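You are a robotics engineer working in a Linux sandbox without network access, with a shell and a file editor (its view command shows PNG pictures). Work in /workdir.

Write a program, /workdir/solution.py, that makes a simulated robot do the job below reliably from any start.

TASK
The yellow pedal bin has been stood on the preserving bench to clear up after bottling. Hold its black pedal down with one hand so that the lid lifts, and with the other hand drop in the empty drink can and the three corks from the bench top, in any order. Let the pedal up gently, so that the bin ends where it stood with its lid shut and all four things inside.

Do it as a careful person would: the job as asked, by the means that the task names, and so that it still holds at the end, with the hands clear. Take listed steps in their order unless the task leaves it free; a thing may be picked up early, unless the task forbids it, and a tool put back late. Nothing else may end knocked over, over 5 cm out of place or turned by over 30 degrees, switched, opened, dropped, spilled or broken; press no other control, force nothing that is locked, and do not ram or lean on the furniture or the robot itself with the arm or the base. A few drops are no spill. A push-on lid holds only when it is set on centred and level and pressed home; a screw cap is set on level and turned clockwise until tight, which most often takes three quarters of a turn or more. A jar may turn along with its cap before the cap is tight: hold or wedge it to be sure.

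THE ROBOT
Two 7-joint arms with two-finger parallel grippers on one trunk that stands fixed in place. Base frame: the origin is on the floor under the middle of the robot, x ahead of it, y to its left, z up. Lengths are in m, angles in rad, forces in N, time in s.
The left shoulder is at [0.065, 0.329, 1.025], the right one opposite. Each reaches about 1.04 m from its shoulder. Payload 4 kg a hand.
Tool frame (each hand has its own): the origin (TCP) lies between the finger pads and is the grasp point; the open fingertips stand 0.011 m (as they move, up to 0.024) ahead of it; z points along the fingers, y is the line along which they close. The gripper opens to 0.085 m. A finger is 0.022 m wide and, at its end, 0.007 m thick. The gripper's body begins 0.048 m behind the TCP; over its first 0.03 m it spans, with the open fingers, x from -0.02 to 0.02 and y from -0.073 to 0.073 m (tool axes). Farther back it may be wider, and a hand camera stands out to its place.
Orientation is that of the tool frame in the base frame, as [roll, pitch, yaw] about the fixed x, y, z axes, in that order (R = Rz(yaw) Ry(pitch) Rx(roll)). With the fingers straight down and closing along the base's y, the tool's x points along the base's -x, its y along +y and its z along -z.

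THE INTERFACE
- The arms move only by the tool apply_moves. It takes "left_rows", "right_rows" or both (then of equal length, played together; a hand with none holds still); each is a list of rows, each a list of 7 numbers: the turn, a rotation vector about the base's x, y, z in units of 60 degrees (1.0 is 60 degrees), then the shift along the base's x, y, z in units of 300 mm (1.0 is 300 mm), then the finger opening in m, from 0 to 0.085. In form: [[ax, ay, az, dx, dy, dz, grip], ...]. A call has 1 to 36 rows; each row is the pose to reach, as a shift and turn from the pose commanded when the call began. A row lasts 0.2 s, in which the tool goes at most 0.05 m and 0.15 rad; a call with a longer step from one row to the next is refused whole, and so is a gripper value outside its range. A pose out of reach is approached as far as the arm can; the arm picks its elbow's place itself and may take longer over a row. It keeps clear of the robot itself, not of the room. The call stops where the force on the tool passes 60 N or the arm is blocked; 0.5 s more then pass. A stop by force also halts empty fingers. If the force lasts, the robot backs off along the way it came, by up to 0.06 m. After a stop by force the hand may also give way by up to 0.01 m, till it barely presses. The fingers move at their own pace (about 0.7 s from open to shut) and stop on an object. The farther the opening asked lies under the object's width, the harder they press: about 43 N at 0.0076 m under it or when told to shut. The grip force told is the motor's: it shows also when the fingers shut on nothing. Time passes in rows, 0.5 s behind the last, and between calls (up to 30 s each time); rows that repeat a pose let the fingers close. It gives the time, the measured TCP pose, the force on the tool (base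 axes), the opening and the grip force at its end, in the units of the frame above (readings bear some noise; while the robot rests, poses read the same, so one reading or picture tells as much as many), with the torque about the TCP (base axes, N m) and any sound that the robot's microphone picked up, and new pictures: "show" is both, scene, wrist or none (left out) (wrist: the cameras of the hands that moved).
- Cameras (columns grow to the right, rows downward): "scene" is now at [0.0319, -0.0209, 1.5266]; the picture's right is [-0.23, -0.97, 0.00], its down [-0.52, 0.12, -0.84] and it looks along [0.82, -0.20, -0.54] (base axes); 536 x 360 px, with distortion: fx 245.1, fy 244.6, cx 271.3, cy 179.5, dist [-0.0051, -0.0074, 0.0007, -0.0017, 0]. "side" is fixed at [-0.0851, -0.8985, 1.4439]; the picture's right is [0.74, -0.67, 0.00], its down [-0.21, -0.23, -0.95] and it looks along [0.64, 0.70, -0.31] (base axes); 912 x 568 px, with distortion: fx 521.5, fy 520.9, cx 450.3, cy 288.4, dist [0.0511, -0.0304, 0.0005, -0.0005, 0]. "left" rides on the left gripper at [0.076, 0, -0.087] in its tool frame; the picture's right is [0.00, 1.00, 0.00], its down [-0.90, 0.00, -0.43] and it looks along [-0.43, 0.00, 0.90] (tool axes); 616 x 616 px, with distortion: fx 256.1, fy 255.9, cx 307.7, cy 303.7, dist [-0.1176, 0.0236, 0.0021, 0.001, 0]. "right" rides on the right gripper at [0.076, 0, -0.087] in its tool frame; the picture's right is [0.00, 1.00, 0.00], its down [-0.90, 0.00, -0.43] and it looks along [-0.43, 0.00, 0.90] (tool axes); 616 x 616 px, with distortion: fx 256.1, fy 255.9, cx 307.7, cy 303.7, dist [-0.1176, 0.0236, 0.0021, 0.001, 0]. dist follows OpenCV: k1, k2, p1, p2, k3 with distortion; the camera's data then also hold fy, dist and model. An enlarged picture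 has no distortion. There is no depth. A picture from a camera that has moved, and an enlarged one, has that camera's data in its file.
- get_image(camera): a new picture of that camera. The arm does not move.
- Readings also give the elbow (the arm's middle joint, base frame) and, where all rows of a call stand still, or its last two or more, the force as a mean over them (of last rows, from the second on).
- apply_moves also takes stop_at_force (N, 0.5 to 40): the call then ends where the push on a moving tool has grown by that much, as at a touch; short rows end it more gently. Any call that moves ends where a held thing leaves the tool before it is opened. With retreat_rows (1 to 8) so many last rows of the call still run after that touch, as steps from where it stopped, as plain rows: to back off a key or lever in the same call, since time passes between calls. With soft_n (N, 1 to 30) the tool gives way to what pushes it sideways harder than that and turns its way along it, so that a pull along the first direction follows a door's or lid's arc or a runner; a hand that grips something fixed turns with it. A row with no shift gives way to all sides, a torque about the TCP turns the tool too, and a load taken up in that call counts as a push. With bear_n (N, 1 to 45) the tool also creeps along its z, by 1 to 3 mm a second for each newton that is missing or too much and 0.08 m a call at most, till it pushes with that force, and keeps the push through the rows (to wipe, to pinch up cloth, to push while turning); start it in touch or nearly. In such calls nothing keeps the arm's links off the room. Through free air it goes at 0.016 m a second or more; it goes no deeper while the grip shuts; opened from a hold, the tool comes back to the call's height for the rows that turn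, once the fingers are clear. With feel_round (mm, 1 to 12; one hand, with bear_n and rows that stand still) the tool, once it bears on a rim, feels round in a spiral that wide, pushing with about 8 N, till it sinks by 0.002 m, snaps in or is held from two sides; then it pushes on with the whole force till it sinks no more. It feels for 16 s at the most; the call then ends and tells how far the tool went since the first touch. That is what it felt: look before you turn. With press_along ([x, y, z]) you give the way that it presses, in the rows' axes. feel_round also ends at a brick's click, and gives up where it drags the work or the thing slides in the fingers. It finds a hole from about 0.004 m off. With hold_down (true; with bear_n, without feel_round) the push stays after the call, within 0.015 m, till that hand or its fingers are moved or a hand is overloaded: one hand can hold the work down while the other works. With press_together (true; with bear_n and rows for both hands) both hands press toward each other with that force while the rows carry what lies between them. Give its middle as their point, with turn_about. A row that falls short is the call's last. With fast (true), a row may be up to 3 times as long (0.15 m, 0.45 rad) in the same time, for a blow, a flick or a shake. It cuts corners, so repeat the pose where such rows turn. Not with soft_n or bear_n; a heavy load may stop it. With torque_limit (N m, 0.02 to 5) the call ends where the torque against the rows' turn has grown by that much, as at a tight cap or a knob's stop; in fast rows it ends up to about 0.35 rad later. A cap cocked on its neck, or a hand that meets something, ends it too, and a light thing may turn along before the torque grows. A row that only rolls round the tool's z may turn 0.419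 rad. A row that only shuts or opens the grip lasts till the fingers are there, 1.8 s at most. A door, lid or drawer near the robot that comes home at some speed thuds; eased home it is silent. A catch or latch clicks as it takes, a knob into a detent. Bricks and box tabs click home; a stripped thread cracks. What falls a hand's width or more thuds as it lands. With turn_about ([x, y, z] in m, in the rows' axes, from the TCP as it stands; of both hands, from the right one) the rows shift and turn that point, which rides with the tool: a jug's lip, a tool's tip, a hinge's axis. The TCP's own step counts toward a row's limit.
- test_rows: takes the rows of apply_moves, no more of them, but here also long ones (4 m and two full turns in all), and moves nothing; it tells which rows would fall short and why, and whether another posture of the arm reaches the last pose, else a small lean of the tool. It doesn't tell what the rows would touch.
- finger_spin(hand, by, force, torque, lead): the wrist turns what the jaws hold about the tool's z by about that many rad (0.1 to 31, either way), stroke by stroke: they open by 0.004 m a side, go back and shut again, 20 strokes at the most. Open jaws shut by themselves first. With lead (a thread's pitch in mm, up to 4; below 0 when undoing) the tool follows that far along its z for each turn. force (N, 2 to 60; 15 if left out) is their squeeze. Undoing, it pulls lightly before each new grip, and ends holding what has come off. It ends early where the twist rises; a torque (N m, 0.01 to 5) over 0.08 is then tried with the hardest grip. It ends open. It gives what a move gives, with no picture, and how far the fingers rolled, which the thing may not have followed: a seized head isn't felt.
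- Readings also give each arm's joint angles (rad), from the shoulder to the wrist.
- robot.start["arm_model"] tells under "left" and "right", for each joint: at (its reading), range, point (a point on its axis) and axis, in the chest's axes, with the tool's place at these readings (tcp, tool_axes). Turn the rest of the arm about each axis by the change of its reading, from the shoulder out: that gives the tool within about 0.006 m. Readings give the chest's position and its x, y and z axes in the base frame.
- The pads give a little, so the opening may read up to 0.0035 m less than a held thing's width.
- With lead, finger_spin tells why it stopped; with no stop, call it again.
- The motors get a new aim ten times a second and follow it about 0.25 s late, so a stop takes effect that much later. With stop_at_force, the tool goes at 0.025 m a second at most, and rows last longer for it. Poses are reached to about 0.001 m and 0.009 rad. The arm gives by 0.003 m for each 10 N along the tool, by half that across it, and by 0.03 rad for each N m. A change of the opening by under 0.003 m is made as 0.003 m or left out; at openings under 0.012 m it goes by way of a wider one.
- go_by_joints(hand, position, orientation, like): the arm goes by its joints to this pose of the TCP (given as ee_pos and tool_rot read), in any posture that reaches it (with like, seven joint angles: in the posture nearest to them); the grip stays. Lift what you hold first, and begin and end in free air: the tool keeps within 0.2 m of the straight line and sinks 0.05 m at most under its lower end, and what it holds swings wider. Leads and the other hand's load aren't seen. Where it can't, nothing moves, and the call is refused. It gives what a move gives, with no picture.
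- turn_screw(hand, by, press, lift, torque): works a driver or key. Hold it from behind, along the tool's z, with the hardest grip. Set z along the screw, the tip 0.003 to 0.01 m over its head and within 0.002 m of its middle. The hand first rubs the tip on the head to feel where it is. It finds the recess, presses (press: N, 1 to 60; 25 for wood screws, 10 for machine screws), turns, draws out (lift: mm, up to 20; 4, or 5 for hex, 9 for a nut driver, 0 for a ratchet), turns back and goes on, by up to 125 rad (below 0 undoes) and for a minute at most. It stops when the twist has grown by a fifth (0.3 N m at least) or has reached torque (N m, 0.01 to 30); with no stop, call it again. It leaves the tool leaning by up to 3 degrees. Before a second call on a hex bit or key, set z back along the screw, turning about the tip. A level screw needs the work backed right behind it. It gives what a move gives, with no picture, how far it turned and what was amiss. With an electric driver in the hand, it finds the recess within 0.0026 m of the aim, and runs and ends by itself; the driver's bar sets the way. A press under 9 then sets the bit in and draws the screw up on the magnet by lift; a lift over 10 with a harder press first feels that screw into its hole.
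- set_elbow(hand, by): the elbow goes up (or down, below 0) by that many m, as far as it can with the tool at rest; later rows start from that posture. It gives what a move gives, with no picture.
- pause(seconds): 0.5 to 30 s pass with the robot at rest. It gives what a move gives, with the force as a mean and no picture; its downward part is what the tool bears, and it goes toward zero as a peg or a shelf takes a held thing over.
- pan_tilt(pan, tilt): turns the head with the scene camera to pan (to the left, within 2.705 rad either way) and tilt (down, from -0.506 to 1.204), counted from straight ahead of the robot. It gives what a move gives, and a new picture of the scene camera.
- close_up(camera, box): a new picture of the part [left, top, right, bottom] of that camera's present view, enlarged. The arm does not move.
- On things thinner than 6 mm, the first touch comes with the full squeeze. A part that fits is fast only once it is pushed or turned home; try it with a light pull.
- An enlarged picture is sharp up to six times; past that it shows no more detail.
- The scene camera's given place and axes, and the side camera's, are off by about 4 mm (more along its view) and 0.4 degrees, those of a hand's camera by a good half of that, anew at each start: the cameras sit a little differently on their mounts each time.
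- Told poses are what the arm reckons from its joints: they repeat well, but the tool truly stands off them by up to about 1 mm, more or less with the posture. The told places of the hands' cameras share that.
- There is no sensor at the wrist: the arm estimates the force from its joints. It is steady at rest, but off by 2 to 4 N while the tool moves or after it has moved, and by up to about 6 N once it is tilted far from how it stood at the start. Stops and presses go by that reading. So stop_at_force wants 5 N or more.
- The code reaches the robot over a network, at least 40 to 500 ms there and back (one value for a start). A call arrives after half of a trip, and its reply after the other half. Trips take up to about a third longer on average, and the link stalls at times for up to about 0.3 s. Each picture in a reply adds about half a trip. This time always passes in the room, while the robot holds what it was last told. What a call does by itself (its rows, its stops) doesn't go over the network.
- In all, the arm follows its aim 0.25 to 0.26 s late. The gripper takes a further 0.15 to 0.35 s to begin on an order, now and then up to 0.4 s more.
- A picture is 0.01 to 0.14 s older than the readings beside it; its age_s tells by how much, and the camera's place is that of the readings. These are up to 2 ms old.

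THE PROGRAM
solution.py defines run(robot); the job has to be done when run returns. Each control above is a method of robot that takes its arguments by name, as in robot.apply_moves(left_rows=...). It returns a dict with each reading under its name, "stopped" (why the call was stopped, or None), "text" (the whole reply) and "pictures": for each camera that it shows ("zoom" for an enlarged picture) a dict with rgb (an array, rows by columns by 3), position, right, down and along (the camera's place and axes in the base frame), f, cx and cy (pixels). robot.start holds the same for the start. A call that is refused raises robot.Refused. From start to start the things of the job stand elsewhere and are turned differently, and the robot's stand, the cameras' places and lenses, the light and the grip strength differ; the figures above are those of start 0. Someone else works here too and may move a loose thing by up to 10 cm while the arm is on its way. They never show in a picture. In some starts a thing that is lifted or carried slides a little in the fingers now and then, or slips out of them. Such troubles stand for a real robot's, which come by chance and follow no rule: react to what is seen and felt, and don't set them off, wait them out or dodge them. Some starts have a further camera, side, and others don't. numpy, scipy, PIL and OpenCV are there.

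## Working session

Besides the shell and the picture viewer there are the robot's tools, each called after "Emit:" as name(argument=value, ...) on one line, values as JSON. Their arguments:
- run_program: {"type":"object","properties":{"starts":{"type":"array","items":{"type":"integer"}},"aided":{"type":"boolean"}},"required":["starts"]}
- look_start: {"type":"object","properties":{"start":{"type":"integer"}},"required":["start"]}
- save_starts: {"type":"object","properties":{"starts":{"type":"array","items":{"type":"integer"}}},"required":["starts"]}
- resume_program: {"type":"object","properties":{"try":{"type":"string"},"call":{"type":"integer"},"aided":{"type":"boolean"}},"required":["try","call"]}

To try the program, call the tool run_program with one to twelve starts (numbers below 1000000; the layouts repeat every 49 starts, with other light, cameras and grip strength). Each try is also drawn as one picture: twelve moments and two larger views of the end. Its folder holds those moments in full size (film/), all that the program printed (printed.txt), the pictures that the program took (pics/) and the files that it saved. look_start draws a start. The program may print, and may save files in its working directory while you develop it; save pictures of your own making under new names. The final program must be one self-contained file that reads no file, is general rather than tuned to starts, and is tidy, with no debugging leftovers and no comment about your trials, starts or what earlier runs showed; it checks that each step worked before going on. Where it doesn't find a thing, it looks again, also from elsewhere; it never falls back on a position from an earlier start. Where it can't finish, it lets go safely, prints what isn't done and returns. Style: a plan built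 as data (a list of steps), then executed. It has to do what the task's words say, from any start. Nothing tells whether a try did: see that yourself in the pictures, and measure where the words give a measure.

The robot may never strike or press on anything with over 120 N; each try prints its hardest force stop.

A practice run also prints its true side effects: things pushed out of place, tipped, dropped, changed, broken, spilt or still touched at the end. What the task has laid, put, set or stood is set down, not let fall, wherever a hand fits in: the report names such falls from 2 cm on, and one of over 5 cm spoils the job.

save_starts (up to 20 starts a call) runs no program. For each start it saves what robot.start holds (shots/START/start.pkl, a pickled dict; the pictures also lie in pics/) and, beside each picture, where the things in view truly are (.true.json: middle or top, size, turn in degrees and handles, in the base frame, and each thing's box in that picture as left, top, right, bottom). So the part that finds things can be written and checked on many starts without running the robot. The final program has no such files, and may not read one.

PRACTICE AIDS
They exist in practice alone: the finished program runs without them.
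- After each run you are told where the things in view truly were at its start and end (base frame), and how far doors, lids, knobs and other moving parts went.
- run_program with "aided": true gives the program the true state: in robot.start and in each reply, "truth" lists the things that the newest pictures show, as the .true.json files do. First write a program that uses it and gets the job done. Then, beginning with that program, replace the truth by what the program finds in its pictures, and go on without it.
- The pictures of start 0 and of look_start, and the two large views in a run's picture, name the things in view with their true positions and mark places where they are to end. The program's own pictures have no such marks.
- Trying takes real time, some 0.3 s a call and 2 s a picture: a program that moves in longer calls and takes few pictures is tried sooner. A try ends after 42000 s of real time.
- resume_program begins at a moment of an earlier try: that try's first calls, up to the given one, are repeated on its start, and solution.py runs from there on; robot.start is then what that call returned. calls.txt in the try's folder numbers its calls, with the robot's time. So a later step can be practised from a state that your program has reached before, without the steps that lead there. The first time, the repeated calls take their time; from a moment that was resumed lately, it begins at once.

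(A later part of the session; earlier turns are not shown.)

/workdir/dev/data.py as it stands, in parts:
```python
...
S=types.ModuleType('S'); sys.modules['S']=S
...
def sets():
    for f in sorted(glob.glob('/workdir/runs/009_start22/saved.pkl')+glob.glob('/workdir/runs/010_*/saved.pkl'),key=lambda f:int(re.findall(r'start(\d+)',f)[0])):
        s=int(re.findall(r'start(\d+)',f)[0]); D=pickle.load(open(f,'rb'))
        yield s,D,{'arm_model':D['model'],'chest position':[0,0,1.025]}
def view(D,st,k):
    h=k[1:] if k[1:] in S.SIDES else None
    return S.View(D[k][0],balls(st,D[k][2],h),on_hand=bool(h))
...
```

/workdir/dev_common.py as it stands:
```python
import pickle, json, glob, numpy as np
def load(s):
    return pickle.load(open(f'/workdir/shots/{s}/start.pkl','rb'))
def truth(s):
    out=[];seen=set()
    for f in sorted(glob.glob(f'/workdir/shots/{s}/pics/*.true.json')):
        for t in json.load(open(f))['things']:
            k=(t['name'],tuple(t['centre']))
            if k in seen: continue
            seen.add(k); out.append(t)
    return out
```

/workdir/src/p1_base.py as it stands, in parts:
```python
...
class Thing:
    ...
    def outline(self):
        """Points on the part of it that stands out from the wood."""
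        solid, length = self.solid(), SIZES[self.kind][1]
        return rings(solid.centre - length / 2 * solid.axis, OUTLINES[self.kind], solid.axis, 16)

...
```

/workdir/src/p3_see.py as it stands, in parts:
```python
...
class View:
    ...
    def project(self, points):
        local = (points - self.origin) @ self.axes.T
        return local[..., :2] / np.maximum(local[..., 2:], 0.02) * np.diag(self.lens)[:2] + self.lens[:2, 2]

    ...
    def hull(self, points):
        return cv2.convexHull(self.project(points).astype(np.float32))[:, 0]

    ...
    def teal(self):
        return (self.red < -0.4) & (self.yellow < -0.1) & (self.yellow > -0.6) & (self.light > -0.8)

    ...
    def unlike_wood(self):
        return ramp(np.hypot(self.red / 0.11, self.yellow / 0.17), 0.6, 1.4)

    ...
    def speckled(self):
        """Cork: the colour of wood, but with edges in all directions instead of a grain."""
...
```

View /workdir/view/a.png

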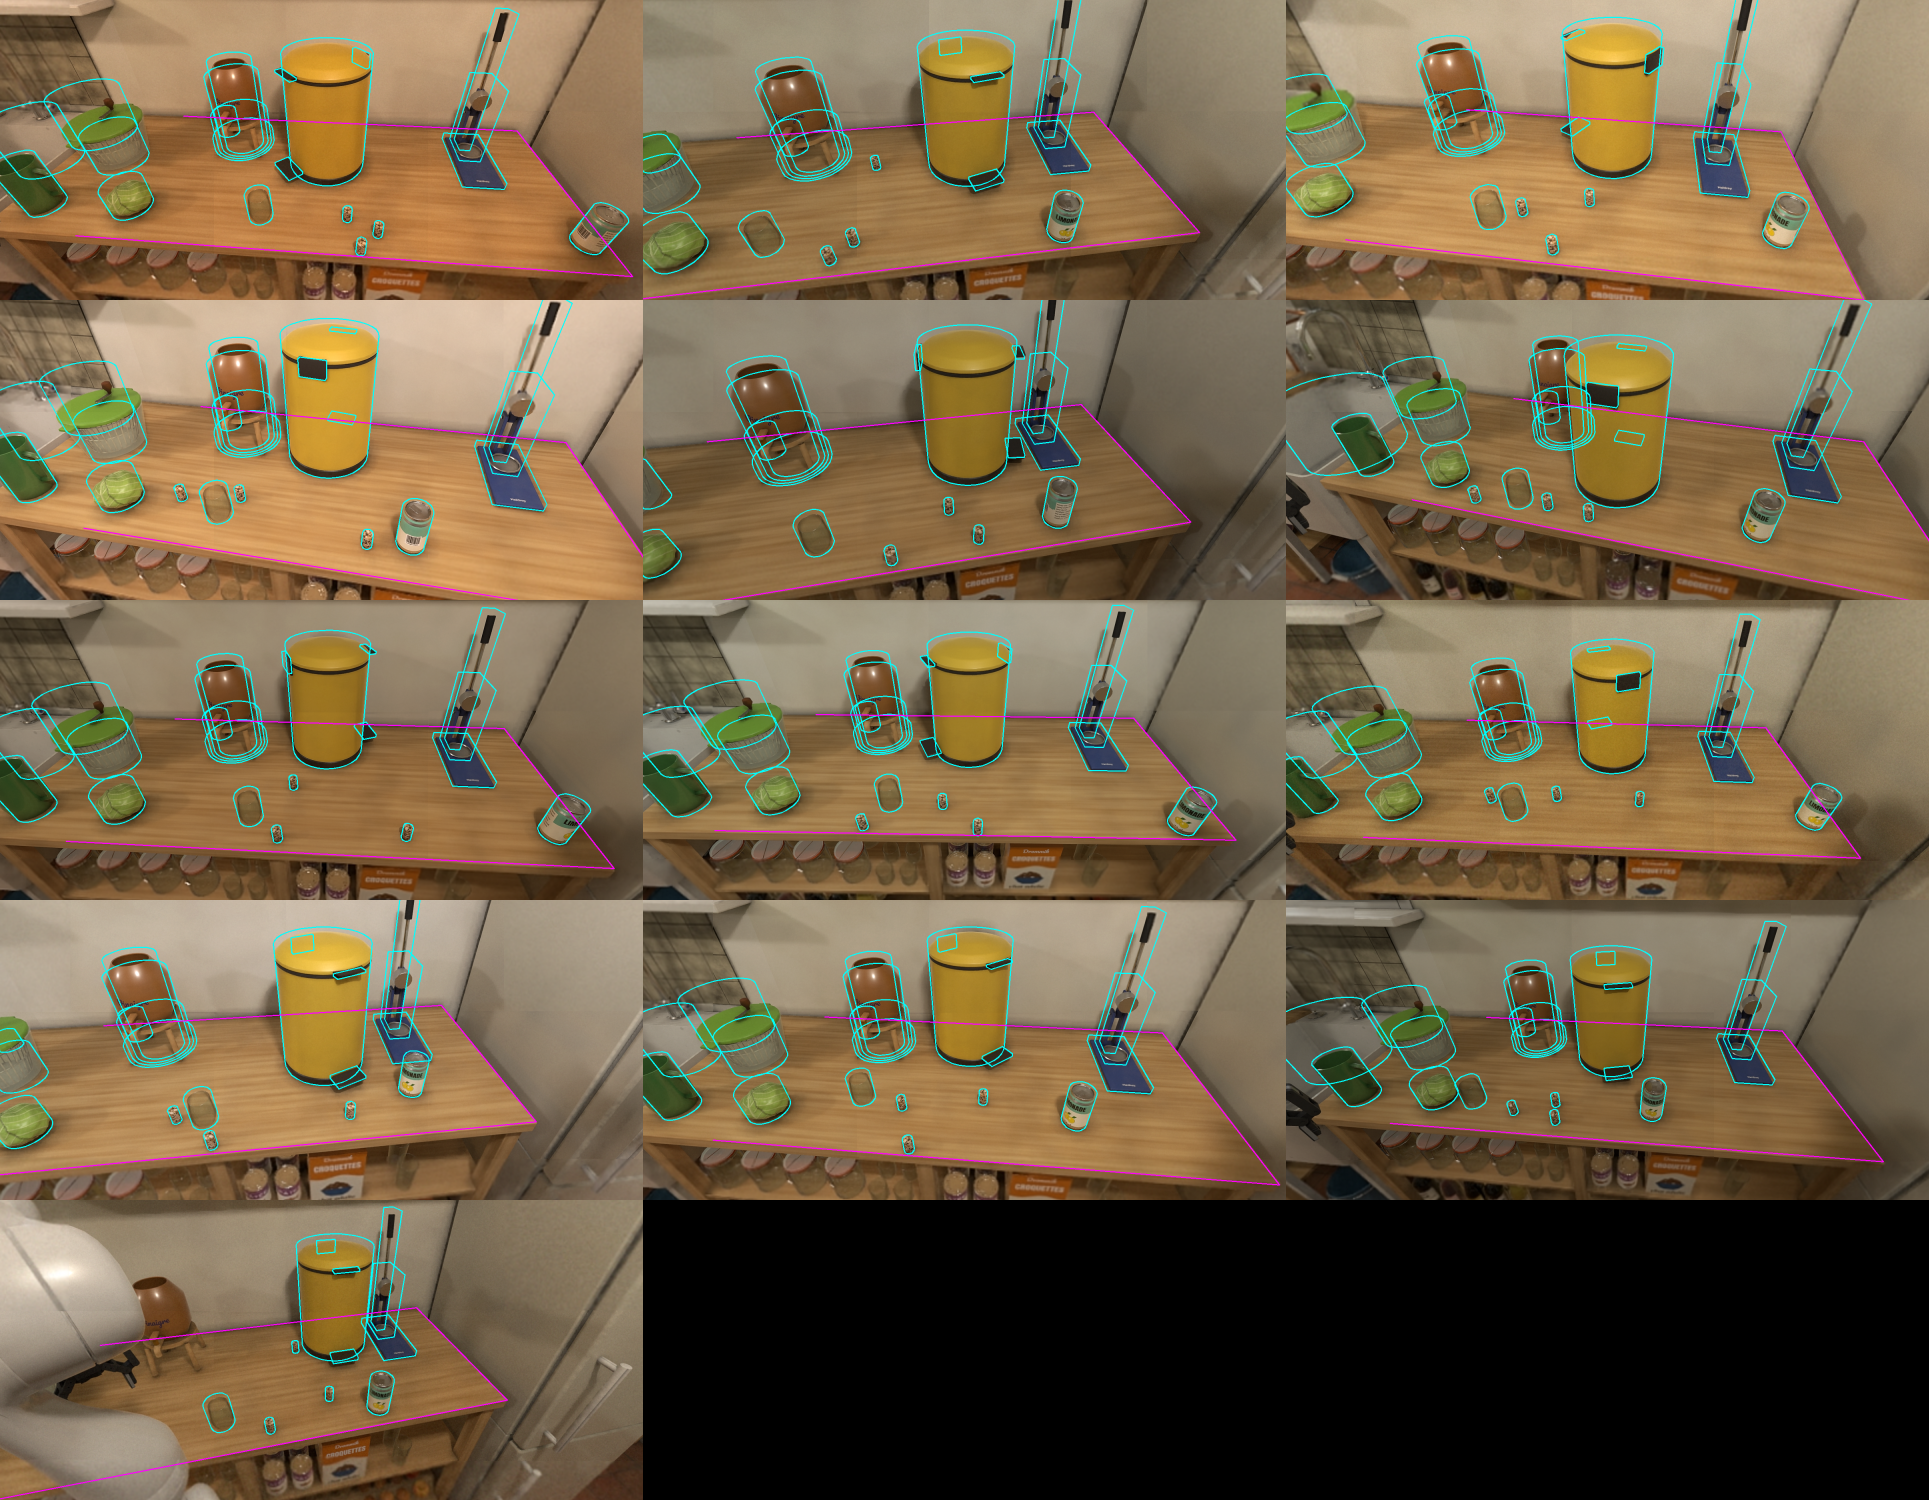

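```bash
cd /workdir/dev; cat > t_dbg.py <<'E'
from data import *
ims=[]
for s,D,st in sets():
    if 'gright' not in D: continue
    w=view(D,st,'gright'); c=[t for t in D['start_truth'] if 'lemonade' in t['name']][0]['centre']
    o=w.rgb.copy(); cv2.polylines(o,[np.int32(w.hull(S.Thing('can',np.array(c[:2])).outline()))],True,(255,0,255),1)
    m=np.dstack([w.unlike_wood()*255,w.teal()*255,w.speckled()*255]).astype(np.uint8)
    u,v=np.clip(w.project(np.array(c)).astype(int),110,500)
    ims.append(np.hstack([o[v-110:v+110,u-110:u+110],m[v-110:v+110,u-110:u+110]]))
ims+= [ims[0]*0]*(-len(ims)%4)
cv2.imwrite('../view/a.png',np.vstack([np.hstack(ims[i:i+4]) for i in range(0,len(ims),4)])[...,::-1])
E
python3 t_dbg.py
```

```text
(no output)
```

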